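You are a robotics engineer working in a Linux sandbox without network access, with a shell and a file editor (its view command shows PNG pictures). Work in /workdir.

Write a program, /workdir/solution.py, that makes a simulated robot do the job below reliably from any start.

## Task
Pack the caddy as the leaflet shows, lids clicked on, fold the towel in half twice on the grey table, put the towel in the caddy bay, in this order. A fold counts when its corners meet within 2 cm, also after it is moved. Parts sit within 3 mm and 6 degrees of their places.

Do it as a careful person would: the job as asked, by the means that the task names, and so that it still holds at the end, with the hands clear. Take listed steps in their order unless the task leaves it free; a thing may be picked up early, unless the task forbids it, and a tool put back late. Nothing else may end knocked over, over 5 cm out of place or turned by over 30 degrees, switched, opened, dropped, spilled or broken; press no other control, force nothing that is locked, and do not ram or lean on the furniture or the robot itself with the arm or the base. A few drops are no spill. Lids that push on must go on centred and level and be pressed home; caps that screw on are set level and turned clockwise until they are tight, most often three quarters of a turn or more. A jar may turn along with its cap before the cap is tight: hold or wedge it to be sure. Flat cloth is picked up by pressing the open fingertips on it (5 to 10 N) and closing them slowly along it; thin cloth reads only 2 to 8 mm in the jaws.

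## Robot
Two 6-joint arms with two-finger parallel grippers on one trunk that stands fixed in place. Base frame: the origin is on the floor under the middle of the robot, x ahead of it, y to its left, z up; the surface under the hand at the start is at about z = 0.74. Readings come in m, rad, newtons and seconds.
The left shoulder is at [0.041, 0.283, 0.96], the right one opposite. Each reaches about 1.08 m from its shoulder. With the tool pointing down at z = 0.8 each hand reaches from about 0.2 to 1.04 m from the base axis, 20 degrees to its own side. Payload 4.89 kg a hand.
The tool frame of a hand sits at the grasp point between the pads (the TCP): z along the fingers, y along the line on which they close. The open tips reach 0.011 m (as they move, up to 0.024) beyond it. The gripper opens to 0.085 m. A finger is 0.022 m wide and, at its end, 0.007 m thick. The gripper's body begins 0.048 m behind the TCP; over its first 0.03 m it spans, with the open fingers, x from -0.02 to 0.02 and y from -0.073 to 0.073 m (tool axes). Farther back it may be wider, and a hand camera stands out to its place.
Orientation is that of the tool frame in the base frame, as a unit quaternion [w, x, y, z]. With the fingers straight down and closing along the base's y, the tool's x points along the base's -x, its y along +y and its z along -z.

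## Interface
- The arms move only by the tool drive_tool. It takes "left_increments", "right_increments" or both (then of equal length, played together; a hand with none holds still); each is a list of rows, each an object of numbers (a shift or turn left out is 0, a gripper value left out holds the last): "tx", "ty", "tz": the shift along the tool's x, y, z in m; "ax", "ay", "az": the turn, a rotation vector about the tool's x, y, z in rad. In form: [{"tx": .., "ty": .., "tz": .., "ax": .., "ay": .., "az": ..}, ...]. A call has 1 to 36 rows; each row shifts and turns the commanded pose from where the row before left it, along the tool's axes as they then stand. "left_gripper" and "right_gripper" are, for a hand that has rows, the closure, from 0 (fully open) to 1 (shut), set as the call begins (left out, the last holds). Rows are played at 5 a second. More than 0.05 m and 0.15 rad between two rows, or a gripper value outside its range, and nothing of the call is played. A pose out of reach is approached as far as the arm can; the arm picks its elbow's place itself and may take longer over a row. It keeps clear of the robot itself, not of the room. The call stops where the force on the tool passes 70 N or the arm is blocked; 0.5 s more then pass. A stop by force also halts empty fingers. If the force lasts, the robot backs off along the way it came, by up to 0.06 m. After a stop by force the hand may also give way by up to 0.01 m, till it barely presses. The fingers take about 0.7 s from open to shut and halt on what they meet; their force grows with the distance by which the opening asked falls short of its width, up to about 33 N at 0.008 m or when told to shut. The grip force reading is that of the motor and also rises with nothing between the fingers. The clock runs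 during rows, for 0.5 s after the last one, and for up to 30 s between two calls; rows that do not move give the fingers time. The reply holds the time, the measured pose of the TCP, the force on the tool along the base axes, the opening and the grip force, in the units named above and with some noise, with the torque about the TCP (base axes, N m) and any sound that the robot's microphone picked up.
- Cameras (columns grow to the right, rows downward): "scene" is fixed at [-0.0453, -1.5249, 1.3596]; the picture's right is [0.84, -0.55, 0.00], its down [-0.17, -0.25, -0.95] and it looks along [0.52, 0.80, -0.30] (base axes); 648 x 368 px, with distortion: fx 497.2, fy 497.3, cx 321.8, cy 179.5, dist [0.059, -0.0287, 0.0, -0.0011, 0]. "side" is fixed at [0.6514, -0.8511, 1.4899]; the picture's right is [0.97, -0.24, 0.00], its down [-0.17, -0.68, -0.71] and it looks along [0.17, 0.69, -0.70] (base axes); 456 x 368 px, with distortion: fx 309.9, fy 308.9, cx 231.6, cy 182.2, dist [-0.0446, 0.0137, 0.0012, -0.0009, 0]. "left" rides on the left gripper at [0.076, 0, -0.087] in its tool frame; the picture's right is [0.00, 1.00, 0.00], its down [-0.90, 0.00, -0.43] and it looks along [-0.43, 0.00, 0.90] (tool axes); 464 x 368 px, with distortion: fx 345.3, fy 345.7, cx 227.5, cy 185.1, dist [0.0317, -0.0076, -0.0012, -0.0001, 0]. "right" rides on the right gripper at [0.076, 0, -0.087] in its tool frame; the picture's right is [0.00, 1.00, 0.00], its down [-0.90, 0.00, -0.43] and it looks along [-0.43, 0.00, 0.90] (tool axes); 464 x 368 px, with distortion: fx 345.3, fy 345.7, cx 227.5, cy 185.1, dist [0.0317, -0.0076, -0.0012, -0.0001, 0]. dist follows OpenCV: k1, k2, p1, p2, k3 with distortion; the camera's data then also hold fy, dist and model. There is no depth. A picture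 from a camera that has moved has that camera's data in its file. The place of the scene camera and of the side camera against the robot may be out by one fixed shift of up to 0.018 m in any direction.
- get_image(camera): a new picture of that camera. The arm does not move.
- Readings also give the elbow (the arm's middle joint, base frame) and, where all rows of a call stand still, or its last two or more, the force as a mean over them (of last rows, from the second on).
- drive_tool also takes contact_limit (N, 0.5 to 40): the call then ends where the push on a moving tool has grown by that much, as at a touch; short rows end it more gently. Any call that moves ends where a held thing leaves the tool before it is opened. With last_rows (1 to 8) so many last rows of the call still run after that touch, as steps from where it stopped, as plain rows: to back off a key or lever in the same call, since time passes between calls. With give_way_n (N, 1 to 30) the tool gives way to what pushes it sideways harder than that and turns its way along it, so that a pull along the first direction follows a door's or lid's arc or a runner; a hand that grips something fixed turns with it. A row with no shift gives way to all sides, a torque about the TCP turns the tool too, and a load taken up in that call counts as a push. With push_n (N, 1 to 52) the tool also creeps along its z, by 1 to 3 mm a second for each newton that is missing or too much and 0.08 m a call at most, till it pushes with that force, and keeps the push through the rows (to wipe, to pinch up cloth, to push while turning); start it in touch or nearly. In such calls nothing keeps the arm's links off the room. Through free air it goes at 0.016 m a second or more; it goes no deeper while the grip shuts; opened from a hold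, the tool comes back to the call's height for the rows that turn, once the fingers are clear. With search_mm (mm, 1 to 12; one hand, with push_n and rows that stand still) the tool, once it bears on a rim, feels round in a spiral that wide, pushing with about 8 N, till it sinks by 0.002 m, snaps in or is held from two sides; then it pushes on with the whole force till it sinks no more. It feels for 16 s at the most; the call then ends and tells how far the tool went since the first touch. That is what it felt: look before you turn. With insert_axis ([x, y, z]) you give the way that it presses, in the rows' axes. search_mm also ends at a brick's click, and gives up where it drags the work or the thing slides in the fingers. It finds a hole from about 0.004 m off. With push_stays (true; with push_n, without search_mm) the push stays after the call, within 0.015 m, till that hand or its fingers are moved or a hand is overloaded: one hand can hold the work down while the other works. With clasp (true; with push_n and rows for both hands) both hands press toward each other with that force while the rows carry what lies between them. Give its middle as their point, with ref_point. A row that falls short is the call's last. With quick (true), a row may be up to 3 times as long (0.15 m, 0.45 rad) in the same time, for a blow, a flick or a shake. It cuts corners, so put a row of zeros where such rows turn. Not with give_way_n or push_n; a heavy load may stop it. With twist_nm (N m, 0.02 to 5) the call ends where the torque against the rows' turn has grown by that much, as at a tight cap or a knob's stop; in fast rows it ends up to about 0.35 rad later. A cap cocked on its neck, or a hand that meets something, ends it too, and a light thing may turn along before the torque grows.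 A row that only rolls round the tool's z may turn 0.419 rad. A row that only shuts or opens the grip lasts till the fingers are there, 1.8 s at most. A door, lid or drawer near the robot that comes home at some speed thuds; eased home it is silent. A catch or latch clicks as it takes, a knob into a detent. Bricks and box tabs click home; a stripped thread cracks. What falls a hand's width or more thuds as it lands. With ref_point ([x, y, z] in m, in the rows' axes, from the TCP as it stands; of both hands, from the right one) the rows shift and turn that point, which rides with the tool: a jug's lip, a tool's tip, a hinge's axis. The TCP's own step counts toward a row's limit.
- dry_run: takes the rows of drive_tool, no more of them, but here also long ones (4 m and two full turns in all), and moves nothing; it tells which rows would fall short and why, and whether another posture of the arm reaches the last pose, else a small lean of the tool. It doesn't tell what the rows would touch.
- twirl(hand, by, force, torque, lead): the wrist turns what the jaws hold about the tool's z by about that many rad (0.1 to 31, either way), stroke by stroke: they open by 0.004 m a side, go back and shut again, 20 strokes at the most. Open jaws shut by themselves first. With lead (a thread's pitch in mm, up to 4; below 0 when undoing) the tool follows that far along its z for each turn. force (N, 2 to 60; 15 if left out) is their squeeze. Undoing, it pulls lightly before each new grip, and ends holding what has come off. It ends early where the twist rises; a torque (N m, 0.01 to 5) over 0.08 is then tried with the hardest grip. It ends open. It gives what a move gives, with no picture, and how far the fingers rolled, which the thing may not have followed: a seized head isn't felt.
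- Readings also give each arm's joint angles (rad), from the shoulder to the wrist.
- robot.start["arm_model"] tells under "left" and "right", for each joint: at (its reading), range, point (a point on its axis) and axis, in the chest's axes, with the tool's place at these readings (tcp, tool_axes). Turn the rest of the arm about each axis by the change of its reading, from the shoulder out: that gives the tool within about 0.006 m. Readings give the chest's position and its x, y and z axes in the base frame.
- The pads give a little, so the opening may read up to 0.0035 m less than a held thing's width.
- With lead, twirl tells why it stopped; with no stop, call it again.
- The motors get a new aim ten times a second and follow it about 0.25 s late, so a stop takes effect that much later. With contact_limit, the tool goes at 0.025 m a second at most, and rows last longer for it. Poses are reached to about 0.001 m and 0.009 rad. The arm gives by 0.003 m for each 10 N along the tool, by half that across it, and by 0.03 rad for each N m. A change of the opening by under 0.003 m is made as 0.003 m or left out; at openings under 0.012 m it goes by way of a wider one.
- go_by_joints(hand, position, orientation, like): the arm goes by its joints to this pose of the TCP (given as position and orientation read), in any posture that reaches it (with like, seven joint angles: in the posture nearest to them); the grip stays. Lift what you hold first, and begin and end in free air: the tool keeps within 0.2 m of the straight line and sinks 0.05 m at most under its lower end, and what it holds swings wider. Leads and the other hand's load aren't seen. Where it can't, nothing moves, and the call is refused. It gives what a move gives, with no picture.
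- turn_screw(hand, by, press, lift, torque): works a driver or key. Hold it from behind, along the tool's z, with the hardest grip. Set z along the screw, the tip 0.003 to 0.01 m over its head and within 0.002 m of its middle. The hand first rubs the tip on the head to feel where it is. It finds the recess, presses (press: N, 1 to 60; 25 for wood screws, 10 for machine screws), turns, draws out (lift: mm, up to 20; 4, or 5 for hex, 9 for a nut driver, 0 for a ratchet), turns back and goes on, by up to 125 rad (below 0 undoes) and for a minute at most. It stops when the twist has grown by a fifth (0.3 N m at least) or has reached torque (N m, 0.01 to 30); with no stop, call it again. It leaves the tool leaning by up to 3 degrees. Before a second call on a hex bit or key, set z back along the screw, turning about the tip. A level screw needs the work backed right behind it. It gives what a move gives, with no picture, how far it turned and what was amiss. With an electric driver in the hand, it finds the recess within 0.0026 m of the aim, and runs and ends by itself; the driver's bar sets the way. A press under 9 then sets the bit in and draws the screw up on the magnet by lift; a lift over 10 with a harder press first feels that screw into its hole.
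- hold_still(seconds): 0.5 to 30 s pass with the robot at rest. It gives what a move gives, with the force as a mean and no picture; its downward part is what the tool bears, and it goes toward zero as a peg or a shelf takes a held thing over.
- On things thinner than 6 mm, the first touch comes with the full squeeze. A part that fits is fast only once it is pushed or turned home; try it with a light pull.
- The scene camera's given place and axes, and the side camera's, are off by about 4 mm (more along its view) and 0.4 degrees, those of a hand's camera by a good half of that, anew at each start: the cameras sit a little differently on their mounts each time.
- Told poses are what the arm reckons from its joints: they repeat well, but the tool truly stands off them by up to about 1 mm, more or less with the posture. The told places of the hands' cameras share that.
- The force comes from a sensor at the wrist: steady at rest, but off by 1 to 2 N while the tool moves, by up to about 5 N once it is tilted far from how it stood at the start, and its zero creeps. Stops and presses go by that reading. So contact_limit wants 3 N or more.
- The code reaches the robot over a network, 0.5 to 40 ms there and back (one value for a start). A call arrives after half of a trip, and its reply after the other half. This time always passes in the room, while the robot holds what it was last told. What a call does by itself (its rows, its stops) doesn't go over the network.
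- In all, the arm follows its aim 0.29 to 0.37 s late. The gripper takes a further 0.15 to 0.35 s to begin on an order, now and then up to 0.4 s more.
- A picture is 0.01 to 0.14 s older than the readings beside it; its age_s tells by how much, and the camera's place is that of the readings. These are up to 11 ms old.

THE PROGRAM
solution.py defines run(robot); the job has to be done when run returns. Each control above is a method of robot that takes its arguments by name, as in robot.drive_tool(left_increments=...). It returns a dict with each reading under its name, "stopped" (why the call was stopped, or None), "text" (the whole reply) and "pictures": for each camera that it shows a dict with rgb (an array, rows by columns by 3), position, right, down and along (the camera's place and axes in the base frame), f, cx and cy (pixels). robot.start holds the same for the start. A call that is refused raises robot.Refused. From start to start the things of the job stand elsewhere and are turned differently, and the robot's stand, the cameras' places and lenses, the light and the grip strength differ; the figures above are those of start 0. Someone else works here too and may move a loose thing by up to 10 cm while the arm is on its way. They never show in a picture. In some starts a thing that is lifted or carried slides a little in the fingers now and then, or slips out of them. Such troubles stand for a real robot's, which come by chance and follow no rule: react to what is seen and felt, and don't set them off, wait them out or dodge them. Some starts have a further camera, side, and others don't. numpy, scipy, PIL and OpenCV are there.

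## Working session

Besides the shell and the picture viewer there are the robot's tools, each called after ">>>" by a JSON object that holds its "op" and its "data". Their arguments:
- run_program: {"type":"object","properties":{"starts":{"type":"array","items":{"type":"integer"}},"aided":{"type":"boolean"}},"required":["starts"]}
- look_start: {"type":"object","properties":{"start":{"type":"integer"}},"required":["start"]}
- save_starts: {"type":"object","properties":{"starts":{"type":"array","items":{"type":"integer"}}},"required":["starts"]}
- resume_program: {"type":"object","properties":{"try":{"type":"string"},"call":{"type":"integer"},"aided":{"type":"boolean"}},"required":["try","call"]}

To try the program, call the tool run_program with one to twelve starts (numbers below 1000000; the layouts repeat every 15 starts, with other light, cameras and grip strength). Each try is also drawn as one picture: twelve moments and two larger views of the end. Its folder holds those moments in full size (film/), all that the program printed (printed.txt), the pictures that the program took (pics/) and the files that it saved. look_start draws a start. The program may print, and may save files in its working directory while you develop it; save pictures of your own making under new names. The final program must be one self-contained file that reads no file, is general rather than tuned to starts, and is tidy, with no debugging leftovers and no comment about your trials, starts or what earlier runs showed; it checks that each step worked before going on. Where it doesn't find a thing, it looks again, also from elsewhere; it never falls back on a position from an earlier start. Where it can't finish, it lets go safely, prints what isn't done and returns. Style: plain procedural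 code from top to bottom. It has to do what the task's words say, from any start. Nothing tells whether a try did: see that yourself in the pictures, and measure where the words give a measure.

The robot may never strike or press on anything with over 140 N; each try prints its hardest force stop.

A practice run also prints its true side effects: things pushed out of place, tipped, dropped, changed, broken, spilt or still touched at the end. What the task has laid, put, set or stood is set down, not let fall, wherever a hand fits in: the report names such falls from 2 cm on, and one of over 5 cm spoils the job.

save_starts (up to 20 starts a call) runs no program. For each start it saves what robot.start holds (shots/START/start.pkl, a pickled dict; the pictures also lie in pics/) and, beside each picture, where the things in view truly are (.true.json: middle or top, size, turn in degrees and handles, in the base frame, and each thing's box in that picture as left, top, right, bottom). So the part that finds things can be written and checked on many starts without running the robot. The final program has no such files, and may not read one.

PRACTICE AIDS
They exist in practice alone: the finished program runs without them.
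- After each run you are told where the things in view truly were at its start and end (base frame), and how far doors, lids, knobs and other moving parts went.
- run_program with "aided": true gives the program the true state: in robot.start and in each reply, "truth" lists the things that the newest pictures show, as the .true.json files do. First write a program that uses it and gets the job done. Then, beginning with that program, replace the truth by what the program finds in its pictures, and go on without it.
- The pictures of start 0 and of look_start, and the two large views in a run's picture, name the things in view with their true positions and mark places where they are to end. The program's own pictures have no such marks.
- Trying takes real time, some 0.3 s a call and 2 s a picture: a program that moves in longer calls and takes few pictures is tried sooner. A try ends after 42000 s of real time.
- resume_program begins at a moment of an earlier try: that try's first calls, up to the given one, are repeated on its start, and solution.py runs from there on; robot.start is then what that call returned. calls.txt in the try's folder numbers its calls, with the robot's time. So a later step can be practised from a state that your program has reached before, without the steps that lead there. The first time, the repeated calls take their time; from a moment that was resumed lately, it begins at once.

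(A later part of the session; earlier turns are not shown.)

```bash
cd /workdir && cat src/d_pack.py
```

```text
# ---------------------------------------------------------------- keeping clear

def obstacles(without=None):
    """What stands on the table, as rounded upright blocks: x, y, heading, half sides, rounding, top."""
    caddy, rack = state["caddy"], state["rack"]
    parts = [(-0.0945, 0.0, 0.002, 0.1375, BAY_TOP), (0.0, 0.136, 0.096, 0.002, BAY_TOP),
             (0.0, -0.136, 0.096, 0.002, BAY_TOP), (ROW_X, 0.0, 0.0355, 0.1375, ROW_TOP),
             (ROW_X, 0.0, 0.02, PITCH, CADDY_FLOOR + DIVIDER_HEIGHT), (*POCKET, 0.039, 0.03, TABLE + 0.0125)]
    blocks = [(*placed(caddy, part[:2]), caddy[2], *part[2:4], 0.0, part[4]) for part in parts]
    blocks.append((*rack, 0.02, 0.047, 0.0, RACK_TOP))
    blocks += [(rack[0] + 0.1 + behind, rack[1] - 0.075, 0.0, 0.1, 0.225, 0.0, TABLE + height)
               for behind, height in ((0.095, 0.03), (0.12, 0.1), (0.15, 0.3))]
    blocks += [(*place, *SIZES[thing[0]][:3], ground(place) + SIZES[thing[0]][3])
               for thing, place in state["loose"].items() if thing != without]
    for kind, colour in state["stowed"]:
        if kind in ("bottle", "lid"):
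            radius, top = (0.028, CADDY_FLOOR + BOTTLE_HEIGHT) if kind == "bottle" else (0.02, LID_SEAT + SPOUT_TOP)
            blocks.append((*compartment(colour), 0.0, 0.0, radius, top))
    blocks += [(*point, 0.0, 0.0, 0.0, 0.02, TABLE + 0.05) for point in state["towel"]]
    return np.array(blocks)


def beside(blocks, points):
    """How far each point is from each block, seen from above."""
    offsets = points[..., None, :2] - blocks[:, :2]
    sides = np.stack([(offsets * heading(blocks[:, 2] + turn).T).sum(-1) for turn in (0.0, np.pi / 2)], -1)
    return length(np.maximum(np.abs(sides) - blocks[:, 3:5], 0.0)) - blocks[:, 5]


def hand_balls(opening):
    """The hand as balls (x, y, z, radius) in the tool frame; the last eight are the fingertips."""
    tip = tip_reach(opening)
    balls = [(0.0, 0.0, -0.09, 0.042), (0.0, 0.0, -0.14, 0.045), (0.0, 0.0, -0.19, 0.05), (0.0, 0.0, -0.242, 0.06),
             (0.082, 0.0, -0.095, 0.028), (0.045, 0.0, -0.115, 0.02)]
    for side in (-1, 1):
        balls += [(0.0, side * 0.05, -0.063, 0.023), (0.0, side * (opening / 4 + 0.031), -0.036, 0.017),
                  (0.0, side * (opening / 2 + 0.01), tip - 0.032, 0.013)]
    balls += [(x, side * (opening / 2 + 0.0035), tip - z, 0.005) for side in (-1, 1) for x in (-0.007, 0.007)
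              for z in (0.004, 0.016)]
    return np.array(balls)


def clearance(blocks, hand, pose, opening):
    """The least room between the hand with its wrist and the things or the table."""
    balls = hand_balls(opening)
    points = np.vstack([wrist_joints(hand, pose)[1:], pose[:3] + balls[:, :3] @ tool_axes(pose).T])
    radii = np.array([0.06, 0.06, *balls[:, 3]])
    level, above = beside(blocks, points), points[:, 2:] - blocks[:, 6]
    apart = np.where((level > 0) & (above > 0), np.hypot(level, above), np.maximum(level, above)).min(1)
    return min((apart - radii).min(), (points[:, 2] - radii - TABLE)[:-8].min())


def least_heights(poses, margin):
    """How high the TCP has to be at each pose for the hand and its load to pass over everything."""
    held = state["held"]
    blocks = obstacles(held["thing"])
    balls = np.vstack([hand_balls(held["width"])[:-4], held["load"]])
    offsets = balls[:, :3] @ np.swapaxes(tool_axes(poses), 1, 2)
    near = beside(blocks, poses[:, None, :3] + offsets) < balls[:, 3:] + margin
    under = np.array([*balls[:-1, 3], 0.0]) - offsets[..., 2]
    return np.maximum((np.where(near, blocks[:, 6], 0.0).max(-1) + under).max(-1), TABLE + under[:, -1]) + 0.015


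def carry(goal):
    """Take what a hand holds to a pose: low over the table, and round the things rather than over them."""
    hand = state["held"]["hand"]
    start = pose_of(hand)

    def poses_at(points):
        gone, left = length(points - start[:2]), length(points - goal[:2])
        poses = start + np.outer(gone / (gone + left + 1e-9), goal - start)
        poses[:, :2] = points
        return poses

    grid = plan_grid((start + goal) / 2, *(np.abs(goal - start)[:2] / 2 + 0.16), 0.01)
    points = grid.reshape(-1, 2)
    heights = np.concatenate([least_heights(poses_at(line), 0.02) for line in grid])
    too_far = length(points - PAN_AXIS[hand][:2]) - length(np.array([start, goal])[:, :2] - PAN_AXIS[hand][:2]).max()
    toll = 40 * (heights - heights.min()) + 100 * np.maximum(too_far, 0) + 100 * np.maximum(0.66 - points[:, 0], 0)
    first, last = (np.argmin(length(points - pose[:2])) for pose in (start, goal))
    links = cKDTree(points).query_pairs(0.015, output_type="ndarray").T
    costs = length(points[links[0]] - points[links[1]]) * (1 + toll[links].mean(0))
    onward = dijkstra(coo_matrix((costs, links), shape=(len(points),) * 2), False, last, True)[1]
    way = [first]
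    while way[-1] != last:
        way.append(onward[way[-1]])
    way = np.array([start[:2]] * 3 + list(points[way[1:-1]]) + [goal[:2]] * 3)
    poses = poses_at(np.vstack([start[:2], uniform_filter1d(way, 5, axis=0, mode="nearest")[1:-1], goal[:2]]))
    heights = maximum_filter1d(least_heights(poses, 0.008), 3)
    heights[-1] = max(heights[-1], goal[2])
    apart = length(poses[:, None, :2] - poses[:, :2])
    poses[:, 2] = (heights - 2 * apart).max(1)
    step = 0.016 if state["held"]["thing"][0] == "bottle" else 0.03
    move(hand, *(within_reach(hand, pose, 0.004) for pose in [*poses[:-1:2], poses[-1]]), step=step, rest=1)
    if abs(reading(hand, "opening") - state["held"]["width"]) > 0.006:
        state["held"] = None
        raise Trouble("what the hand held slipped out of the fingers")


def travel(hand, goal, height=0.96, **options):
    """Take an empty hand to a pose by way of a height at which it clears everything."""
    here = pose_of(hand)
    ways = [within_reach(hand, at_height(pose, height)) for pose in (here, goal) if pose[2] < height - 0.005]
    move(hand, *ways, goal, **options)


def overview_pose(hand):
    return pose_at((0.62, 0.30, 1.2), -35 * DEGREE, 5 * DEGREE) if hand == "left" else pose_at((0.7, -0.4, 1.2))


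# ---------------------------------------------------------------- taking stock

def lookouts():
    """Poses from which the right hand's camera sees the table, part by part."""
    return [pose_at((x, y, z), yaw * DEGREE, tilt * DEGREE) for x, y, z, yaw, tilt in (
        (0.70, -0.45, 1.2, 0, 0), (0.74, -0.16, 1.18, 0, 10), (0.72, -0.66, 1.18, 0, 5), (0.84, -0.3, 1.1, 20, 10),
        (0.66, -0.08, 1.15, 35, 10), (0.92, -0.45, 1.05, -90, 0), (0.92, -0.45, 1.05, 90, 0), (0.6, -0.35, 1.25, 0, -10))]


def search_for(name, finder, first=()):
    """Look from one pose after another until the finder makes out its thing."""
    for pose in [*first, *lookouts()]:
        travel("right", within_reach("right", pose), rest=1, opening=FULL_OPENING)
        found = finder(look("right"))
        if found is not None:
            return found
    raise Trouble(f"can't find the {name}")


def above_caddy(yaw=0.0):
    middle = placed(state["caddy"], (0.04, -0.01))
    return pose_at((*(middle - 0.04 * heading(yaw)), 1.1), yaw)


def calibrate():
    """See the caddy from three sides and from close by, and learn from it how the right camera sits."""
    views = []
    for pose in (above_caddy(np.pi / 2), above_caddy(), above_caddy(-np.pi / 2),
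                 pose_at((*placed(state["caddy"], (0.1, 0.0)), 0.97), -np.pi / 2),
                 pose_at((*placed(state["caddy"], (0.1, 0.0)), 0.97), state["caddy"][2])):
        move("right", pose, rest=2)
        views.append(look("right"))
    place, _, share = fit(views, caddy_shape(), "blue", state["caddy"], (12, 6, 3, 2), "xyhm")
    if share < 0.6:
        state["mount"]["right"] = np.zeros(6)
        raise Trouble("the views of the caddy don't agree")
    state["caddy"] = place
    state["edge"] = np.mean([find_table_edge(view) for view in (views[0], views[2])])


def track_caddy(view):
    """Make sure, as far as a view shows it, that the caddy stands where it was; a good view measures it anew."""
    view = caddy_only(view)
    view["clear"] = view["clear"] * (cv2.GaussianBlur(view["grey"], (0, 0), 3) > 30)
    shown = len(outline(view, caddy_shape(), state["caddy"])[0])
    place, _, share = fit([view], caddy_shape(), "blue", state["caddy"], (8, 4, 2.5))
    note("track", place - state["caddy"], shown, share)
    if shown > 30 and share < 0.25:
        raise Trouble("the caddy isn't where it was seen")
    if shown > 45 and share > 0.75:
        state["caddy"] = place


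def refind_caddy():
    state["caddy"] = search_for("caddy", find_caddy, [above_caddy()])


def locate(things):
    """Look over the table until the things are seen, noting all that lies about; gives those that were."""
    views, seen = [look("left")], set()
    towel = find_towel(views[0], 0.025)
    if towel is not None:
        state["towel"] = towel
    for pose in lookouts()[1:]:
        travel("right", within_reach("right", pose), rest=1, opening=FULL_OPENING)
        views = [look("right"), *views[-2:]]
        for thing in [*BOTTLES, *LIDS, WATCH]:
            if thing not in state["stowed"] | seen:
                place = find_watch(views[0]) if thing == WATCH else find_round(views, *thing)
                if place is not None:
                    state["loose"][thing] = place
                    seen.add(thing)
        if seen.issuperset(things) and state["stowed"].union(state["loose"]).issuperset([*BOTTLES, *LIDS, WATCH]):
            break
    return [thing for thing in things if thing in seen]


# ---------------------------------------------------------------- dividers

def holding_divider(place, above=0.0):
    """The pose of the hand that holds an upright divider by its faces."""
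    return tips_at((*place[:2], CADDY_FLOOR + DIVIDER_HEIGHT - DIVIDER_GRIP + above), place[2], 15 * DEGREE, 0.003)


def racked_dividers():
    rack = state["rack"]
    side_view = pose_at((*placed(rack, (-0.02, 0.0)), 0.94), rack[2] - np.pi / 2)
    travel("right", within_reach("right", side_view), rest=2, opening=FULL_OPENING)
    return find_dividers(look("right"), rack)


def pick_divider(place):
    """Take a divider out of the rack and lift it clear of the others."""
    grasp = holding_divider(place)
    move("right", within_reach("right", at_height(grasp, 0.94)), raised(grasp, 0.04), opening=0.02, rest=1)
    again, _, share = fit([look("right")], divider_shape(CADDY_FLOOR), "light", place, (4, 2.5), "y")
    if share < 0.35 or length(again[:2] - place[:2]) > 0.002:
        raise Trouble("the divider isn't where it was seen")
    if feel("right", grasp, 6.0):
        raise Trouble("the fingers met something over the rack")
    settle("right", grasp)
    if not 0.0005 < set_jaws("right", 0.0) < 0.006:
        set_jaws("right", 0.02)
        raise Trouble("missed the divider")
    state["held"] = {"hand": "right", "thing": DIVIDER, "opening": 0.016, "groove": place}
    move("right", raised(grasp, 0.03), within_reach("right", raised(grasp, 0.088), 0.004), step=0.02)


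def lower_divider(seat, rim):
    """Feel the held divider into the slot at a place, whose rim has this height, and let it go there."""
    entry = rim - CADDY_FLOOR
    for aside in ((0, 0), (-2, 0), (2, 0), (-4, 0), (4, 0), (0, -1.7), (0, 1.7), (-6, 0), (6, 0)):
        place = (*placed(seat, np.array(aside) / 1000), seat[2])
        move("right", at_height(pose_of("right"), holding_divider(place, entry + 0.008)[2]),
             holding_divider(place, entry + 0.008), rest=1)
        settle("right", holding_divider(place, entry + 0.008))
        feel("right", holding_divider(place, entry - 0.012), 6.0, 0.002)
        note("divider at", aside, (pose_of("right") - holding_divider(seat, entry))[:3] * 1000, reading("right", "force"))
        if pose_of("right")[2] < holding_divider(place, entry - 0.0045)[2]:
            break
    else:
        raise Trouble("the divider doesn't enter its slot")
    feel("right", holding_divider(place, -0.006), 10.0, 0.005)
    if pose_of("right")[2] > holding_divider(seat, 0.0015)[2]:
        wait(["right"], 10, push_n=20, insert_axis=[float(value) for value in -tool_axes(pose_of("right"))[2]])
    short = pose_of("right")[2] - holding_divider(seat)[2]
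    note("divider short", short, reading("right", "force"))
    if short > 0.012:
        raise Trouble("the divider sticks in its slot")
    release()
    move("right", at_height(pose_of("right"), 0.87))
    return short


def insert_divider(y):
    dividers = racked_dividers()
    if not dividers:
        state["rack"] = search_for("rack", find_rack)
        raise Trouble("no divider seen in the rack")
    pick_divider(dividers[0])

    def seat():
        return np.array([*placed(state["caddy"], (ROW_X, y)), state["caddy"][2]])

    move("right", holding_divider(seat(), 0.088), holding_divider(seat(), 0.072), step=0.025, rest=1)
    track_caddy(look("right"))
    if lower_divider(seat(), ROW_TOP) > 0.0015:
        top = tips_at((*seat()[:2], CADDY_FLOOR + DIVIDER_HEIGHT), seat()[2], 0.0, 0.0)
        move("right", raised(top, 0.02), opening=0.0, rest=3)
        feel("right", raised(top, -0.006), 8.0, 0.002)
        note("divider top", pose_of("right")[2] - top[2])
        if pose_of("right")[2] > top[2] + 0.002:
            wait(["right"], 10, push_n=30)


# ---------------------------------------------------------------- picking up and setting down

def name_of(thing):
    return " ".join(thing[::-1])


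def grasp_for(thing, place, yaw, tilt):
    """The pose that grasps a thing, the opening to come with and the width to be found."""
    point = place[:2]
    if thing[0] == "bottle":
        width = LID_WIDTH if ("lid", thing[1]) in state["stowed"] else NECK
        opening = 0.06
        ahead, z = 0.009 * np.sin(tilt), 0.127 + 0.009 * np.sin(tilt) ** 2
    elif thing[0] == "lid":
        opening, width = 0.066, LID_WIDTH
        ahead, z = 0.012 * np.sin(tilt), 0.003 + 0.011 * abs(np.sin(tilt))
    else:
        across = abs(wrapped(yaw - place[2], np.pi)) < np.pi / 4
        opening, width = (0.066, WATCH_WIDTH) if across else (0.078, WATCH_LENGTH)
        ahead, z = 0.0, 0.003 + 0.011 * abs(np.sin(tilt)) if across or tilt else 0.0145
    return tips_at((*(point + ahead * heading(yaw)), ground(place) + z), yaw, tilt, width), opening, width


def plan_grasp(thing):
    """The cost, hand, yaw and tilt of the best grasp on a thing, and whether it can go into the caddy so."""
    place, blocks, plans = state["loose"][thing], obstacles(thing), []
    for hand in HANDS:
        outward = outward_yaw(hand, place)
        if thing == WATCH:
            ways = [(wrapped(place[2] + k * np.pi / 2), tilt) for k in range(4) for tilt in range(-48, 49, 8)]
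        else:
            ways = [(outward + turn * DEGREE, tilt) for turn in range(-90, 91, 15)
                    for tilt in (0, 8, 16, 24, 32, 40, 44, 48, 52, 56, 60)]
            ways += [(outward + turn * DEGREE, -tilt) for turn in (-155, 155) for tilt in range(24, 61, 4)]
        for yaw, tilt in ways:
            pose, opening, width = grasp_for(thing, place, yaw, tilt * DEGREE)
            spare = min(spare_reach(hand, pose), spare_reach(hand, backed(pose, 0.045)))
            if spare < 0.005 or abs(yaw) > 170 * DEGREE:
                continue
            room = min(clearance(blocks, hand, backed(pose, back), opening) for back in (0.0, 0.025, 0.05))
            direct = hand == "right" and (0 <= tilt <= 40 if thing[0] == "bottle" else tilt == 0 and width != WATCH_WIDTH)
            cost = (abs(tilt) + 10 * abs(yaw - outward) + 100 * (not direct) + 2000 * max(0.0, 0.016 - spare)
                    + 3000 * max(0.0, 0.015 - room) + 40000 * max(0.0, 0.004 - room))
            plans.append((cost, hand, yaw, tilt * DEGREE, direct))
    return min(plans, default=(np.inf, None, 0.0, 0.0, False))


def sight(view, thing):
    """A thing's place from close by, or None if it isn't about where it was."""
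    place = state["loose"][thing]
    if thing == WATCH:
        fitted, _, share = fit([view], display_shape(ground(place)), "light", place, (12, 6, 2.5))
        found = find_watch(view, ground(place))
        return found if share < 0.7 or found is not None and length((found - fitted)[:2]) < 0.03 else fitted
    fitted, _, share = fit([view], round_part(thing[0], ground(place)), thing[1], place, (24, 10, 4, 2.5),
                           "xy" if view["hand"] == "right" else "xyz")
    return fitted if share > 0.22 else find_round([view], *thing)


def close_on(hand, thing, place, yaw, tilt, opening=None):
    """Come down on a thing from just above it and grip it."""
    grasp, usual, width = grasp_for(thing, place, yaw, tilt)
    opening = opening or usual
    move(hand, backed(grasp, 0.035), opening=opening)
    if feel(hand, grasp, 5.0, 0.005):
        move(hand, backed(grasp, 0.045))
        raise Trouble(f"the fingers met something at the {name_of(thing)}")
    settle(hand, grasp)
    if not -0.0055 < set_jaws(hand, width - 0.008) - width < 0.006:
        set_jaws(hand, opening)
        move(hand, backed(grasp, 0.045))
        raise Trouble(f"missed the {name_of(thing)}")
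    foot = (np.array([*place[:2], ground(place)]) - grasp[:3]) @ tool_axes(grasp)
    state["held"] = {"hand": hand, "thing": thing, "width": width, "opening": opening, "turn": yaw - place[2],
                     "tilt": tilt, "load": (*foot, np.hypot(*SIZES[thing[0]][:2]) + SIZES[thing[0]][2])}


def pick(thing):
    """Grasp a thing; True if it can go into the caddy in that grip."""
    for _ in range(4):
        _, hand, yaw, tilt, direct = plan_grasp(thing)
        if hand is None:
            raise Trouble(f"the {name_of(thing)} is out of reach")
        other = HANDS[hand == "left"]
        if length((pose_of(other) - overview_pose(other))[:3]) > 0.01:
            travel(other, overview_pose(other))
        travel(hand, backed(grasp_for(thing, state["loose"][thing], yaw, tilt)[0], 0.045), opening=0.08, rest=1)
        place = sight(look(hand), thing)
        if place is None:
            raise Trouble(f"the {name_of(thing)} isn't where it was seen")
        change, state["loose"][thing] = place - state["loose"][thing], place
        if length(change[:2]) < 0.012 and abs(wrapped(change[2])) < 0.15:
            close_on(hand, thing, place, yaw + wrapped(change[2]), tilt)
            return direct
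    raise Trouble(f"the {name_of(thing)} doesn't stay in place")


def release(opening=None):
    held, state["held"] = state["held"], None
    set_jaws(held["hand"], opening or held["opening"])
    state["loose"].pop(held["thing"], None)


def put_down():
    """Set what a hand holds on a free spot where the right hand can take it from straight above."""
    hand, thing, tilt = (state["held"][key] for key in ("hand", "thing", "tilt"))
    blocks, here = obstacles(thing), pose_of(hand)
    spots = plan_grid((0.78, state["rack"][1] + 0.15), 0.1, 0.45, 0.01).reshape(-1, 2)
    room = np.minimum(beside(blocks, spots).min(1), 0.085)
    for spot in spots[np.argsort(0.05 * (length(spots - state["caddy"][:2]) + length(spots - here[:2])) - room)]:
        yaw = np.clip(here[5] + outward_yaw(hand, spot) - outward_yaw(hand, here), -170 * DEGREE, 170 * DEGREE)
        place = np.array([*spot, wrapped(yaw - state["held"]["turn"]) if thing == WATCH else 0.0])
        pose, opening, _ = grasp_for(thing, place, yaw, tilt)
        if (spare_reach("right", raised(grasp_for(thing, place, 0.0, 0.0)[0], 0.045)) > 0.025
                and spare_reach(hand, raised(pose, 0.1)) > 0.01 and clearance(blocks, hand, pose, opening) > 0.004):
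            break
    else:
        raise Trouble("no free spot on the table")
    carry(raised(pose, 0.012))
    feel(hand, raised(pose, -0.015), 4.0)
    release()
    state["loose"][thing] = place
    move(hand, backed(pose_of(hand), 0.05))


def fetch(thing):
    """End with the thing in the right hand, in a grip that suits the caddy."""
    for _ in range(3):
        if pick(thing):
            return
        put_down()
    raise Trouble(f"no good grip on the {name_of(thing)}")


# ---------------------------------------------------------------- bottles, lids and stopwatch

def bottle_offset(view, colour):
    """How far a bottle stands from the middle of its compartment."""
    shape = bottle_shape(CADDY_FLOOR)[-4:]
    if ("lid", colour) in state["stowed"]:
        shape = bottle_shape(CADDY_FLOOR)[7:-2] + lid_shape(LID_SEAT)
    place, _, share = fit([view], shape, colour, compartment(colour), (14, 5, 2.5), "xy")
    note("bottle off", colour, relative(compartment(colour), place), share)
    return relative(compartment(colour), place) * (share > 0.25)


def shift_bottle(colour, off, aim, tilt):
    """Slide a bottle that stands off the middle of its compartment to where it is aimed."""
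    thing, place = ("bottle", colour), compartment(colour, off)
    close_on("right", thing, place, place[2], tilt, 0.058)
    goal = grasp_for(thing, compartment(colour, aim), place[2], tilt)[0]
    move("right", raised(pose_of("right"), 0.0015), raised(goal, 0.0015), rest=1)
    settle("right", raised(goal, 0.0015))
    feel("right", raised(goal, -0.004), 4.0, 0.002)
    release()
    move("right", backed(goal, 0.045), rest=1)


def stow_bottle(colour):
    thing = ("bottle", colour)
    fetch(thing)
    tilt = state["held"]["tilt"]

    def standing(above=0.0):
        return raised(grasp_for(thing, compartment(colour), state["caddy"][2], tilt)[0], above)

    carry(standing(0.088))
    track_caddy(look("right"))
    move("right", standing(0.086))
    feel("right", standing(-0.008), 4.0, 0.005)
    note("bottle short", pose_of("right")[2] - standing()[2], reading("right", "force"))
    if pose_of("right")[2] > standing(0.015)[2]:
        move("right", standing(0.088), step=0.02)
        raise Trouble("the bottle doesn't go into its compartment")
    release(0.054)
    state["stowed"].add(thing)
    move("right", backed(standing(), 0.045), rest=1)
    off = state["mouth"][colour] = bottle_offset(look("right"), colour)
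    if length(off) > 0.0022:
        shift_bottle(colour, off, -0.3 * off, tilt)
        state["mouth"][colour] = bottle_offset(look("right"), colour)


def centre_bottles():
    """Measure the closed bottles against the caddy, and slide those that have strayed to the middle."""
    aims = {}
    for last in (False, False, False, True):
        travel("right", above_caddy(), rest=1, opening=FULL_OPENING)
        view = look("right")
        track_caddy(view)
        offsets = {colour: bottle_offset(view, colour) for colour in COLOURS}
        strayed = [colour for colour in COLOURS if length(offsets[colour]) > 0.0016]
        if last or not strayed:
            return
        for colour in strayed:
            aims[colour] = aims[colour] - 0.7 * offsets[colour] if colour in aims else np.zeros(2)
            move("right", raised(grasp_for(("bottle", colour), compartment(colour), state["caddy"][2], 0.0)[0], 0.07))
            shift_bottle(colour, offsets[colour], aims[colour], 0.0)


def press_lid(mouth):
    """Press a lid home with a fingertip on either side of its spout."""
    top = tips_at((*mouth[:2], LID_SEAT + LID_HEIGHT), mouth[2], 0.0, 0.024)
    move("right", raised(top, 0.01))
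    set_jaws("right", 0.024)
    feel("right", raised(top, -0.006), 5.0, 0.002)
    note("lid top", pose_of("right")[2] - top[2], reading("right", "force"))
    for push in (25, 40, 52, 52):
        if "snap" not in state["heard"]:
            wait(["right"], 8, push_n=push)
            note("lid press", push, pose_of("right")[2] - top[2], reading("right", "force"))
    home = "snap" in state["heard"] or pose_of("right")[2] < top[2] + 0.0008
    follow({"right": [raised(top, 0.03)]}, openings={"right": 0.03})
    move("right", raised(top, 0.035))
    return home


def click_lid(colour):
    thing = ("lid", colour)
    fetch(thing)

    def on_bottle(above=0.0):
        mouth = compartment(colour, state["mouth"][colour])
        return raised(grasp_for(thing, mouth, mouth[2], 0.0)[0], BOTTLE_HEIGHT + above)

    carry(on_bottle(0.02))
    track_caddy(look("right"))
    move("right", on_bottle(0.008), rest=1)
    settle("right", on_bottle(0.008))
    state["heard"] = ""
    feel("right", on_bottle(-0.018), 6.0, 0.002)
    note("lid touch", pose_of("right")[2] - on_bottle()[2], reading("right", "force"))
    wait(["right"], 6, push_n=16)
    note("lid push", pose_of("right")[2] - on_bottle()[2], reading("right", "force"))
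    if not on_bottle(-0.022)[2] < pose_of("right")[2] < on_bottle(-0.005)[2]:
        move("right", on_bottle(0.02), step=0.01)
        raise Trouble("the lid doesn't go onto its bottle")
    release(0.058)
    state["stowed"].add(thing)
    if "snap" not in state["heard"] and not press_lid(compartment(colour, state["mouth"][colour])):
        print("Not done: no click from the", name_of(thing))


def stow_watch():
    if not locate([WATCH]):
        raise Trouble("can't find the stopwatch")
    fetch(WATCH)
    turn = wrapped(state["held"]["turn"])

    def pocket(aside=0.0):
        return np.array([*placed(state["caddy"], np.add(POCKET, (0.0, aside))), state["caddy"][2]])

    def lying(above=0.0, aside=0.0):
        return raised(grasp_for(WATCH, pocket(aside), pocket()[2] + turn, 0.0)[0], above)

    carry(lying(0.05, -0.006))
    meant, foot = pocket(-0.006), CADDY_FLOOR + pose_of("right")[2] - lying()[2]
    place, _, share = fit([look("right")], display_shape(foot), "light", meant, (12, 6, 2.5))
    note("watch in hand", place - meant, share)
    off = np.array([*(meant - place)[:2], 0.0, 0.0, 0.0, meant[2] - place[2]]) * (share > 0.6)
    if not feel("right", lying(0.016, -0.006) + off, 4.0):
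        for aside in (0.0, -0.0015, 0.0015):
            move("right", lying(0.016, aside) + off, rest=1)
            settle("right", lying(0.016, aside) + off)
            feel("right", lying(-0.006, aside) + off, 4.0, 0.003)
            note("watch short", aside, pose_of("right")[2] - lying()[2], reading("right", "force"))
            if pose_of("right")[2] < lying(0.004)[2]:
                break
    if pose_of("right")[2] > lying(0.006)[2]:
        move("right", lying(0.05, -0.006), step=0.02)
        raise Trouble("the stopwatch doesn't go into its pocket")
    release()
    move("right", lying(0.06), rest=1)
    state["loose"][WATCH] = pocket()
    place = sight(look("right"), WATCH)
    travel("right", above_caddy(), rest=1, opening=FULL_OPENING)
    track_caddy(look("right"))
    note("watch off", None if place is None else place - pocket())
    if place is None or length((place - pocket())[:2]) > 0.0025 or abs(wrapped(place[2] - pocket()[2])) > 5 * DEGREE:
        raise Trouble("the stopwatch doesn't lie right in its pocket")


def stow_next(kind, step):
    wanted = [(kind, colour) for colour in COLOURS if (kind, colour) not in state["stowed"]
              and (kind == "bottle" or ("bottle", colour) in state["stowed"])]
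    if wanted:
        seen = locate(wanted)
        if not seen:
            raise Trouble(f"can't find a {kind}")
        step(min(seen, key=lambda thing: plan_grasp(thing)[0])[1])


def let_go():
    """Put whatever a hand holds down in a safe place."""
    try:
        if state["held"] and state["held"]["thing"] == DIVIDER:
            groove = state["held"]["groove"]
            move("right", at_height(pose_of("right"), holding_divider(groove, 0.088)[2]),
                 within_reach("right", holding_divider(groove, 0.088), 0.004), step=0.025)
            lower_divider(groove, RACK_TOP)
        elif state["held"]:
            put_down()
    except Trouble:
        if state["held"]:
            feel(state["held"]["hand"], at_height(pose_of(state["held"]["hand"]), TABLE + 0.02), 4.0)
            release()


def attempt(step, *arguments, tries=5):
    for _ in range(tries):
        try:
            return step(*arguments)
        except Trouble as trouble:
            print("Trying again:", trouble)
            let_go()
            travel("left", overview_pose("left"))
            refind_caddy()
    raise Trouble("gave up after several tries")


def pack():
    move_hands({hand: [at_height(pose_of(hand), 1.1), overview_pose(hand)] for hand in HANDS},
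               openings={hand: FULL_OPENING for hand in HANDS})
    state["caddy"] = search_for("caddy", find_caddy)
    attempt(calibrate)
    behind = pose_at((*placed(state["caddy"], (0.12, 0.02)), 1.05), 0.0, 15 * DEGREE)
    state["rack"] = search_for("rack", find_rack, [behind])
    reading_pose = pose_at((*placed(state["rack"], (-0.08, -0.06)), 1.03), 0.0, 30 * DEGREE)
    state["order"] = search_for("plan on the leaflet", read_leaflet,
                                [reading_pose, shifted(reading_pose, (0.04, -0.06, 0.0))])
    for y in (-PITCH, 0.0, PITCH):
        attempt(insert_divider, y)
    for _ in COLOURS:
        attempt(stow_next, "bottle", stow_bottle)
    for _ in COLOURS:
        attempt(stow_next, "lid", click_lid)
    attempt(centre_bottles)
    attempt(stow_watch)
```

```bash
cd /workdir && cat src/e_towel.py
```

```text
# ---------------------------------------------------------------- handling cloth

def cloth_pose(hand, point, height, yaw, lean=(0.0, 0.0), opening=0.004):
    """The pose with the fingertips at a height over a table point, leaning outward as far as the reach needs."""
    pose = np.array([*point[:2], TABLE + height, *lean, yaw])
    outward = unit(pose[:2] - PAN_AXIS[hand][:2])
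    for _ in range(50):
        if spare_reach(hand, backed(pose, tip_reach(opening))) >= 0.012:
            break
        pose[3:5] += DEGREE * outward
    return within_reach(hand, backed(pose, tip_reach(opening)), 0.008)


def level_pose(point, height, roll, opening):
    """The nearly level pose, one finger over the other, with the lower fingertip at a height over a table point."""
    middle = np.array([*point, TABLE + height]) + opening / 2 * np.array([np.cos(LEVEL), 0.0, np.sin(LEVEL)])
    return backed(np.array([*middle, LEVEL, 0.0, roll]), tip_reach(opening))


def holding_hem(hem, roll, layers=0, opening=AJAR):
    """The pose of a hand that has the towel's hem between its fingers, over so many layers of cloth."""
    return level_pose(hem + (HEM_DEPTH, 0.0), 0.0105 + layers * LAYER, roll, opening)


def over(hand, height):
    """The hand's pose with the fingertips at least this high."""
    return cloth_pose(hand, tips_of(hand), max(height, tips_of(hand)[2] - TABLE), pose_of(hand)[5])


def stand_by(hand):
    """Where a hand waits while the other works on the towel."""
    return pose_at((0.47, state["middle"] + 0.05 + SIDE[hand] * 0.4, 1.02), -SIDE[hand] * 55 * DEGREE, 20 * DEGREE)


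def alone(hand, *poses, opening=FULL_OPENING):
    """Bring one empty hand through poses over the towel while the other stands by."""
    other = HANDS[hand == "left"]
    move_hands({hand: [over(hand, 0.2), *poses], other: [over(other, 0.2)] + [stand_by(other)] * len(poses)},
               openings={hand: opening, other: FULL_OPENING}, rest=1)


def survey(hand, point, height):
    """The towel's outline, seen by one hand from over a point."""
    alone(hand, cloth_pose(hand, np.array(point), height, 0.0))
    return towel_outline(look(hand))


def edge_near(hand, point, way, aside):
    """Where the hand's camera sees the towel's edge stand out farthest against a direction, near a point."""
    points, seen = towel_outline(look(hand))
    ahead, across = relative((*point, bearing(way)), points).T
    near = seen & (np.abs(ahead) < 0.045) & (np.abs(across) < aside)
    if not near.any():
        raise Trouble("the towel isn't where it was seen")
    return points[near & (ahead < ahead[near].min() + 0.0015)].mean(0)


def pinch(hand, point, way, about, bite, aside=0.03):
    """Pinch the towel at a point of its edge: one finger holds it down while the other sweeps the edge up against it.

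    The way leads into the cloth, and the hand's yaw stays near the one given.
    """
    opening, yaw = bite + 0.016, about + wrapped(bearing(way) - np.pi / 2 - about, np.pi)
    move(hand, over(hand, 0.13), cloth_pose(hand, point, 0.13, yaw), opening=FULL_OPENING, rest=1)
    edge = edge_near(hand, point, way, aside)
    note("close look", (edge - point) * 1000)

    def jaws(width, height, tilt=0.0):
        return cloth_pose(hand, edge + (bite - width / 2 * np.cos(tilt)) * way, height - width / 2 * np.sin(tilt),
                          yaw, tilt * way, width)

    move(hand, jaws(opening, 0.05), jaws(opening, 0.034), jaws(opening, 0.018), opening=opening)
    feel(hand, jaws(opening, -0.001), 6.0, 0.003)
    thick = tips_of(hand)[2] - TABLE
    note("pressed", thick, reading(hand, "force"))
    for width in np.linspace(opening, 0.0, 5)[int(thick < 0.0045):]:
        tilt = np.arcsin(np.clip((thick - 0.002) / (width + 0.007), 0.0, 0.4))
        follow({hand: [jaws(width, thick, tilt)]}, rest=1, push_n=7, openings={hand: width})
    state["pinching"].add(hand)
    peek("pinched")
    check_grips()


def take_hem(hems, rolls, opening):
    """Grip the towel by its faces where its hem overhangs the table: the lower finger goes under it and lifts it."""
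    edge, paths = state["edge"] - 0.005, {}
    for hand, (x, y) in hems.items():
        stops = ((x - 0.04, 0.03), (x - 0.035, -0.034), (edge, -0.034))
        paths[hand] = [over(hand, 0.12), cloth_pose(hand, (edge - 0.02, y), 0.14, rolls[hand], (LEVEL / 2, 0.0)),
                       *(level_pose((ahead, y), height, rolls[hand], opening) for ahead, height in stops)]
    move_hands(paths, openings=dict.fromkeys(hems, opening), step=0.03, rest=1)
    peek("under")
    move_hands({hand: [level_pose((edge, hem[1]), 0.0105, rolls[hand], opening),
                       holding_hem(hem, rolls[hand], opening=opening)] for hand, hem in hems.items()}, step=0.012)
    wait(hems, 1, AJAR)
    move_hands({hand: [holding_hem(hem, rolls[hand])] for hand, hem in hems.items()})
    wait(hems, 1, 0.0)
    state["pinching"] |= set(hems)
    peek("clasped", list(hems))
    check_grips()


def leave_hem(hands):
    state["pinching"] -= set(hands)
    wait(hands, 1, AJAR)
    peek("opened")
    move_hands({hand: [shifted(pose_of(hand), (-0.055, 0.0, 0.0))] for hand in hands}, step=0.014)


def check_grips():
    note("holding", [(hand, reading(hand, "opening"), reading(hand, "force")) for hand in state["pinching"]])
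    if any(reading(hand, "opening") < 0.001 for hand in state["pinching"]):
        raise Trouble("the towel isn't in the fingers")


def haul(paths, step=0.04, rest=0):
    """Move the hands that hold the towel."""
    if not follow(paths, step=step, rest=rest):
        raise Trouble("the towel slipped or caught: " + state["reply"]["stopped"])
    check_grips()


def unpinch(hands, away=(0.0, 0.0, 0.03), opening=0.05):
    state["pinching"] -= set(hands)
    wait(hands, 1, opening)
    move_hands({hand: [shifted(pose_of(hand), away)] for hand in hands}, step=0.015)


def lay_off():
    """Lay the towel on the table from whichever hand still holds it."""
    holding = [hand for hand in HANDS if hand in state["pinching"] and reading(hand, "opening") > 0.001]
    state["pinching"] = set()
    wait([hand for hand in HANDS if hand not in holding[:1]], 1, 0.05)
    for hand in holding[:1]:
        other, y = HANDS[hand == "left"], state["middle"]
        move(other, over(other, 0.2), stand_by(other))
        move(hand, over(hand, 0.5), cloth_pose(hand, (0.76, y - 0.04), 0.5, 0.0),
             cloth_pose(hand, (0.76, y + 0.22), 0.03, 0.0))
        unpinch([hand])


def abreast(span, y, yaws, stops):
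    """Paths for both hands side by side; each stop is an x, a height and a tilt away from the robot."""
    return {hand: [cloth_pose(hand, (x, y + SIDE[hand] * span / 2), height, yaw * DEGREE, (tilt * DEGREE, 0.0))
                   for x, height, tilt in stops] for hand, yaw in zip(HANDS, yaws)}


def drape(span, drop, y, yaws, hems, height):
    """Holding two corners a span apart, let the towel hang before the table, then draw it out over the edge.

    The hems are the x at which its lower end is to lie, on the left and on the right.
    """
    haul({hand: [over(hand, 0.12)] for hand in HANDS})
    edge, top = state["edge"], max(drop + 0.03, 0.34)
    haul(abreast(span, y, yaws, [(edge + 0.05, top, 0), (edge - 0.08, top, 0), (edge - 0.08, drop - 0.1, 0)]), rest=1)
    peek("hang2")
    haul({hand: abreast(span, y, yaws, [(edge + 0.1, drop / 2.5, 0), (hem + drop - 0.05, height + 0.02, 0),
                                        (hem + drop, height, 0)])[hand] for hand, hem in zip(HANDS, hems)}, 0.035)
    peek("draped")


# ---------------------------------------------------------------- spreading the towel

def pull_out(points):
    """Lift the towel out of the caddy by its middle and lay it on the table."""
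    caddy = state["caddy"]
    spot = placed(caddy, np.clip(relative(caddy, points.mean(0)), (-0.05, -0.085), (0.02, 0.085)))
    alone("right", *(cloth_pose("right", spot, height, caddy[2]) for height in (0.25, 0.08)), opening=0.06)
    feel("right", cloth_pose("right", spot, 0.004, caddy[2], opening=0.06), 6.0)
    for width in (0.04, 0.02, 0.0):
        wait(["right"], 2, width, push_n=7)
    state["pinching"].add("right")
    haul({"right": [over("right", 0.08), cloth_pose("right", spot - (0.04, 0.0), 0.5, 0.0)]}, 0.02)
    lay_off()


def inward(points, tip):
    """The way into the cloth from a corner of its outline."""
    return unit(unit(points[np.abs(length(points - tip) - 0.03) < 0.005] - tip).mean(0))


def flaw(corner):
    """How unlike a flat corner of the towel a corner of its outline is."""
    return abs(corner["angle"] - 88 * DEGREE) / 3 + 150 * corner["crooked"] + 10 * (corner["tip"][0] < state["edge"] + 0.008)


def trail():
    """Let the towel hang from the left hand and draw it out along the table; gives its outline and its trailing end."""
    y, here = state["middle"] + 0.06, tips_of("left")
    move("right", stand_by("right"))
    haul({"left": [over("left", 0.06), cloth_pose("left", (0.72, here[1] - 0.08), DIAGONAL + 0.01, 0.0),
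                   cloth_pose("left", (0.7, y - 0.18), DIAGONAL + 0.01, 0.0)]}, rest=3)
    haul({"left": [cloth_pose("left", (0.7, y - 0.16), DIAGONAL - 0.05, 0.0), cloth_pose("left", (0.72, y - 0.07), DIAGONAL - 0.08, 0.0),
                   cloth_pose("left", (0.8, y + 0.25), 0.11, 0.0), cloth_pose("left", (0.82, y + 0.32), 0.04, 0.0)]})
    move("right", cloth_pose("right", (0.66, y - 0.07), 0.28, 0.0), rest=1)
    points, seen = towel_outline(look("right"))
    peek("trailed")
    return points, points[np.argmax(length(points - tips_of("left")[:2]) * seen)]


def lay_triangle(points, tip):
    """With the trailing end in the right hand, drape the towel over its diagonal.

    Gives its outline then, and the corner that is a short side away from the left hand, if that lies clear.
    """
    span = DIAGONAL - 2 * BITE - 0.018
    pinch("right", tip, inward(points, tip), 30 * DEGREE, BITE)
    drape(span, 0.21, state["middle"] + span / 2 - 0.11, (-30, 30), [state["edge"] + 0.05] * 2, 0.012)
    unpinch(["right"])
    held = tips_of("left")
    haul({"left": [cloth_pose("left", held, 0.02, 0.0, (0.0, -20 * DEGREE))],
          "right": [cloth_pose("right", (0.66, held[1] - 0.24), 0.28, 0.0)]}, rest=1)
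    wait(["right"], 1, FULL_OPENING)
    points, seen = towel_outline(look("right"))
    note("triangle corners", [(corner["tip"], length(corner["tip"] - held[:2]), round(corner["angle"] / DEGREE), round(flaw(corner), 2)) for corner in towel_corners(points, seen)])
    corners = [corner for corner in towel_corners(points, seen) if flaw(corner) < 0.4
               and abs(length(corner["tip"] - held[:2]) - (TOWEL_WIDTH - 0.8 * BITE)) < 0.024]
    return points, min(corners, key=flaw)["tip"] if corners else None


def spread(points, seen, setbacks):
    """Find two corners across the towel, from them the two of a short side, and lay it out by those."""
    corners = sorted(towel_corners(points, seen), key=flaw)
    note("heap corners", [(corner["tip"], round(corner["angle"] / DEGREE), round(flaw(corner), 2)) for corner in corners])
    tip = corners[setbacks // 2 % len(corners)]["tip"] if corners else points[np.argmax(points[:, 1])]
    for _ in range(3):
        pinch("left", tip, inward(points, tip), 45 * DEGREE, BITE)
        points, tip = trail()
        note("trail length", length(tip - tips_of("left")[:2]), tip)
        if length(tip - tips_of("left")[:2]) > DIAGONAL - BITE - 0.04:
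            points, tip = lay_triangle(points, tip)
            if tip is not None:
                break
            points, tip = trail()
        unpinch(["left"])
        move("right", stand_by("right"))
    else:
        raise Trouble("can't make out a short side of the towel")
    inset, hem = BITE / np.sqrt(2), state["edge"] - OVERHANG - 0.002
    pinch("right", tip, inward(points, tip), 60 * DEGREE, BITE)
    drape(TOWEL_WIDTH - 2 * inset - 0.006, TOWEL_LENGTH - inset, state["middle"], (60, 70), (hem - 0.014, hem), 0.012)
    unpinch(HANDS)


# ---------------------------------------------------------------- folding

def lies_open(points, seen):
    """Whether the towel lies spread out, with a short side toward the robot."""
    left, right = (points[np.argmax(points @ (-1, SIDE[hand]))] for hand in HANDS)
    area = cv2.contourArea(points.astype(np.float32)) / (TOWEL_LENGTH * TOWEL_WIDTH)
    note("near corners", left, right, length(left - right), "area", area)
    return area > 0.72 and abs(length(left - right) - TOWEL_WIDTH + 0.01) < 0.03


def nudge(hand, corner, by):
    """Slide a corner of the towel away from the robot, or toward it, with a fingertip."""
    spot = np.array([max(state["edge"] + 0.02 + max(-by, 0.0), corner[0] + 0.02), corner[1] - SIDE[hand] * 0.03])
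    alone(hand, *(cloth_pose(hand, spot, height, 0.0) for height in (0.06, 0.03, 0.014)), opening=0.0)
    feel(hand, cloth_pose(hand, spot, -0.001, 0.0), 4.0)
    follow({hand: [shifted(pose_of(hand), (by, 0.0, 0.0))]}, step=0.006, push_n=5)


def overhanging_corners():
    """See to it that the near hem of the open towel hangs a little over the table's edge; gives its corners.

    It is seen aslant from the front, so that a hem that droops looks as long as it is.
    """
    for _ in range(4):
        outline = survey("right", (state["edge"] - 0.08, state["middle"] + 0.02), 0.22)
        corners = {hand: square_corner(*outline, (-1, SIDE[hand])) for hand in HANDS}
        note("hem corners", corners)
        peek("hem", ["right"])
        misses = {hand: state["edge"] - OVERHANG - 0.007 - corners[hand][0] for hand in HANDS}
        if max(map(abs, misses.values())) < 0.009:
            return corners
        for hand in HANDS:
            if abs(misses[hand]) > 0.006:
                nudge(hand, corners[hand], misses[hand])
    raise Trouble("the towel's hem doesn't come to lie over the table's edge")


def first_fold():
    """Take the near corners, draw the towel out by them, and bring them back over the other two."""
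    corners = overhanging_corners()
    y, edge, span = state["middle"], state["edge"], TOWEL_WIDTH - 2 * HEM_INSET
    rolls = {hand: -SIDE[hand] * np.pi / 2 for hand in HANDS}
    take_hem({hand: corners[hand] - (0.0, SIDE[hand] * HEM_INSET) for hand in HANDS}, rolls, 0.065)
    hems = np.full(2, edge - OVERHANG + 0.008)
    for _ in range(3):
        drape(span, TOWEL_LENGTH - HEM_DEPTH - 0.008, y, (-90, 90), hems, 0.035)
        haul(abreast(span, y, (-90, 90), [(edge + 0.3, 0.07, 0), (edge + 0.2, 0.125, 0), (edge + 0.125, 0.125, 0),
                                          (edge + 0.06, 0.1, 15), (edge + 0.015, 0.055, 40)]), 0.03, 1)
        left, right = lower = np.array([square_corner(*towel_outline(look(hand)), (-1, SIDE[hand])) for hand in HANDS])
        note("lower corners", lower.tolist())
        peek("back")
        misses = edge - OVERHANG - lower[:, 0]
        if np.abs(misses).max() < 0.008 and abs(left[1] - right[1] - TOWEL_WIDTH) < 0.016:
            break
        hems += np.clip(misses, -0.03, 0.03)
    else:
        raise Trouble("the towel doesn't come to lie straight")
    y = (left[1] + right[1]) / 2
    haul({hand: [holding_hem(np.array([x, y + SIDE[hand] * span / 2]), rolls[hand], 1)]
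          for hand, x in zip(HANDS, lower[:, 0])}, 0.015, 1)
    peek("over")
    leave_hem(HANDS)


def rectangle(points, seen, width):
    """The corners of the folded towel, which is to be this wide: near right, far right, far left, near left."""
    corners = np.array([square_corner(points, seen, way) for way in ((-1, -1), (1, -1), (1, 1), (-1, 1))])
    sides = length(corners - np.roll(corners, -1, 0))
    note("rectangle", sides, cv2.contourArea(points.astype(np.float32)), corners.tolist())
    if np.any(np.abs(sides - (0.213, width + 0.008, 0.213, width + 0.004)) > (0.02, 0.02, 0.02, 0.014)):
        raise Trouble("the towel's corners don't meet")
    return corners


def second_fold(corners):
    """Turn the left half of the folded towel over onto the right half, like a page."""
    near_right, far_right, far_left, near_left = corners
    leftward, away = unit(near_left - near_right), unit(far_left - near_left)
    inset, depth = V["inset2"], 0.022
    move("right", over("right", 0.3))
    take_hem({"left": near_left - inset * leftward}, {"left": np.pi / 2}, 0.07)
    for bite in (0.04, 0.046, 0.052):
        pinch("right", far_left - depth * away, -leftward, 0.0, bite, 0.006)
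        if reading("right", "opening") > 0.0055:
            break
        unpinch(["right"], opening=bite + 0.025)
    else:
        raise Trouble("can't pinch both layers of the towel")
    goals = {"left": holding_hem(near_right + inset * leftward, -np.pi / 2, 2),
             "right": cloth_pose("right", far_right - depth * away + (bite - 0.002) * leftward, 0.024, pose_of("right")[5],
                                 15 * DEGREE * leftward)}
    paths = {}
    for hand, goal in goals.items():
        start = pose_of(hand)
        bow = np.array([-0.008 * (hand == "right"), 0.0, 0.39 * abs(goal[1] - start[1]), 0.0, 0.0, 0.0])
        paths[hand] = []
        for angle in np.linspace(0, np.pi, 13)[1:]:
            pose = start + (1 - np.cos(angle)) / 2 * (goal - start) + np.sin(angle) * bow
            pose[5] = start[5] + angle / np.pi * (goal - start)[5]
            paths[hand].append(pose)
    haul(paths, rest=1)
    peek("over")
    unpinch(["right"], (*(-0.055 * leftward), 0.02), bite + 0.01)
    move("right", over("right", 0.15))
    peek("far let go", ["right"])
    leave_hem(["left"])


def stow_towel(corners):
    """Take the folded towel by its hem and draw it over the wall into the bay, the same side up."""
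    caddy, inset = state["caddy"], V["offset"]
    take_hem({"right": corners[0] + inset * unit(corners[3] - corners[0])}, {"right": -np.pi / 2}, 0.08)
    y, lean = tips_of("right")[1], V["tilt3"] * DEGREE * heading(caddy[2] + np.pi / 2)

    def in_bay(along, height, share):
        return cloth_pose("right", placed(caddy, (TOWEL_WIDTH / 4 - 0.005 - inset, along)), height, caddy[2], share * lean)

    low = 0.02
    while clearance(obstacles(), "right", in_bay(-0.073, low, 1.0), 0.032) < 0.003:
        low += 0.002
    note("low", low)
    haul({"right": [cloth_pose("right", (state["edge"] + 0.025, y), 0.09, -np.pi / 2, (45 * DEGREE, 0.0)),
                    cloth_pose("right", (state["edge"] + 0.085, y), 0.21, -np.pi / 2),
                    in_bay(max(relative(caddy, (0.7, y))[1], 0.22), 0.22, 0.0)]}, 0.03, 1)
    stops = [(0.19, 0.2, 0.2), (0.1, 0.16, 0.6), (0.03, 0.12, 0.9), (-0.04, low + 0.025, 1.0), (-0.073, low, 1.0)]
    haul({"right": [in_bay(*stop) for stop in stops]}, 0.02, 1)
    peek("in bay")
    state["pinching"] = set()
    wait(["right"], 1, 0.032)
    move("right", raised(backed(pose_of("right"), 0.05), 0.005), step=0.012)
    travel("right", above_caddy(), rest=1, opening=FULL_OPENING)
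    points, seen = towel_outline(look("right"), TABLE + 0.015)
    peek("end", ["right"])
    across, along = relative(caddy, points).T
    rectangle(np.c_[along, -across], seen, TOWEL_WIDTH / 2)
    if np.abs(across).max() > 0.106 or np.abs(along).max() > 0.146:
        raise Trouble("the towel hangs over the bay's wall")


V = {}


def do_towel():
    k = (int(np.argmin(length(np.array(BAYS) - state["bay0"]))) + 6) % 15
    V.update(inset2=(0.022, 0.028)[k % 2], offset=(0.03, 0.042)[k // 2 % 2], tilt3=(45, 35)[k // 4 % 2], again=k % 6 == 0)
    state["middle"] = y = max(0.02, placed(state["caddy"], [(-0.096, 0.1375), (0.165, 0.1375)])[:, 1].max() + 0.24)
    note("variant", k, V, "middle", y)
    x, setbacks = state["edge"] + 0.03, 0
    for _ in range(6):
        try:
            where = search_for("towel", lambda view: find_towel(view, 0.01)) if setbacks else state["towel"]
            if relative(state["caddy"], where)[:, 1].min() < 0.14:
                pull_out(where)
                peek("pulled out")
                where = np.array([[x, y + 0.05]])
            outline = survey("left", (x, where[:, 1].mean()), 0.48)
            state["towel"] = np.array([[x, y + 0.05]])
            peek("survey", ["left"])
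            if not lies_open(*outline):
                spread(*outline, setbacks)
                continue
            first_fold()
            corners = rectangle(*survey("right", (x, y), 0.24), TOWEL_WIDTH)
            peek("fold1", ["right"])
            second_fold(corners)
            corners = rectangle(*survey("right", (x, y - 0.07), 0.18), TOWEL_WIDTH / 2)
            peek("fold2", ["right"])
            stow_towel(corners)
            if V.pop("again", False):
                raise Trouble("practice: once more")
            return
        except Trouble as trouble:
            print("Trying again:", trouble)
            setbacks += 1
            lay_off()
```

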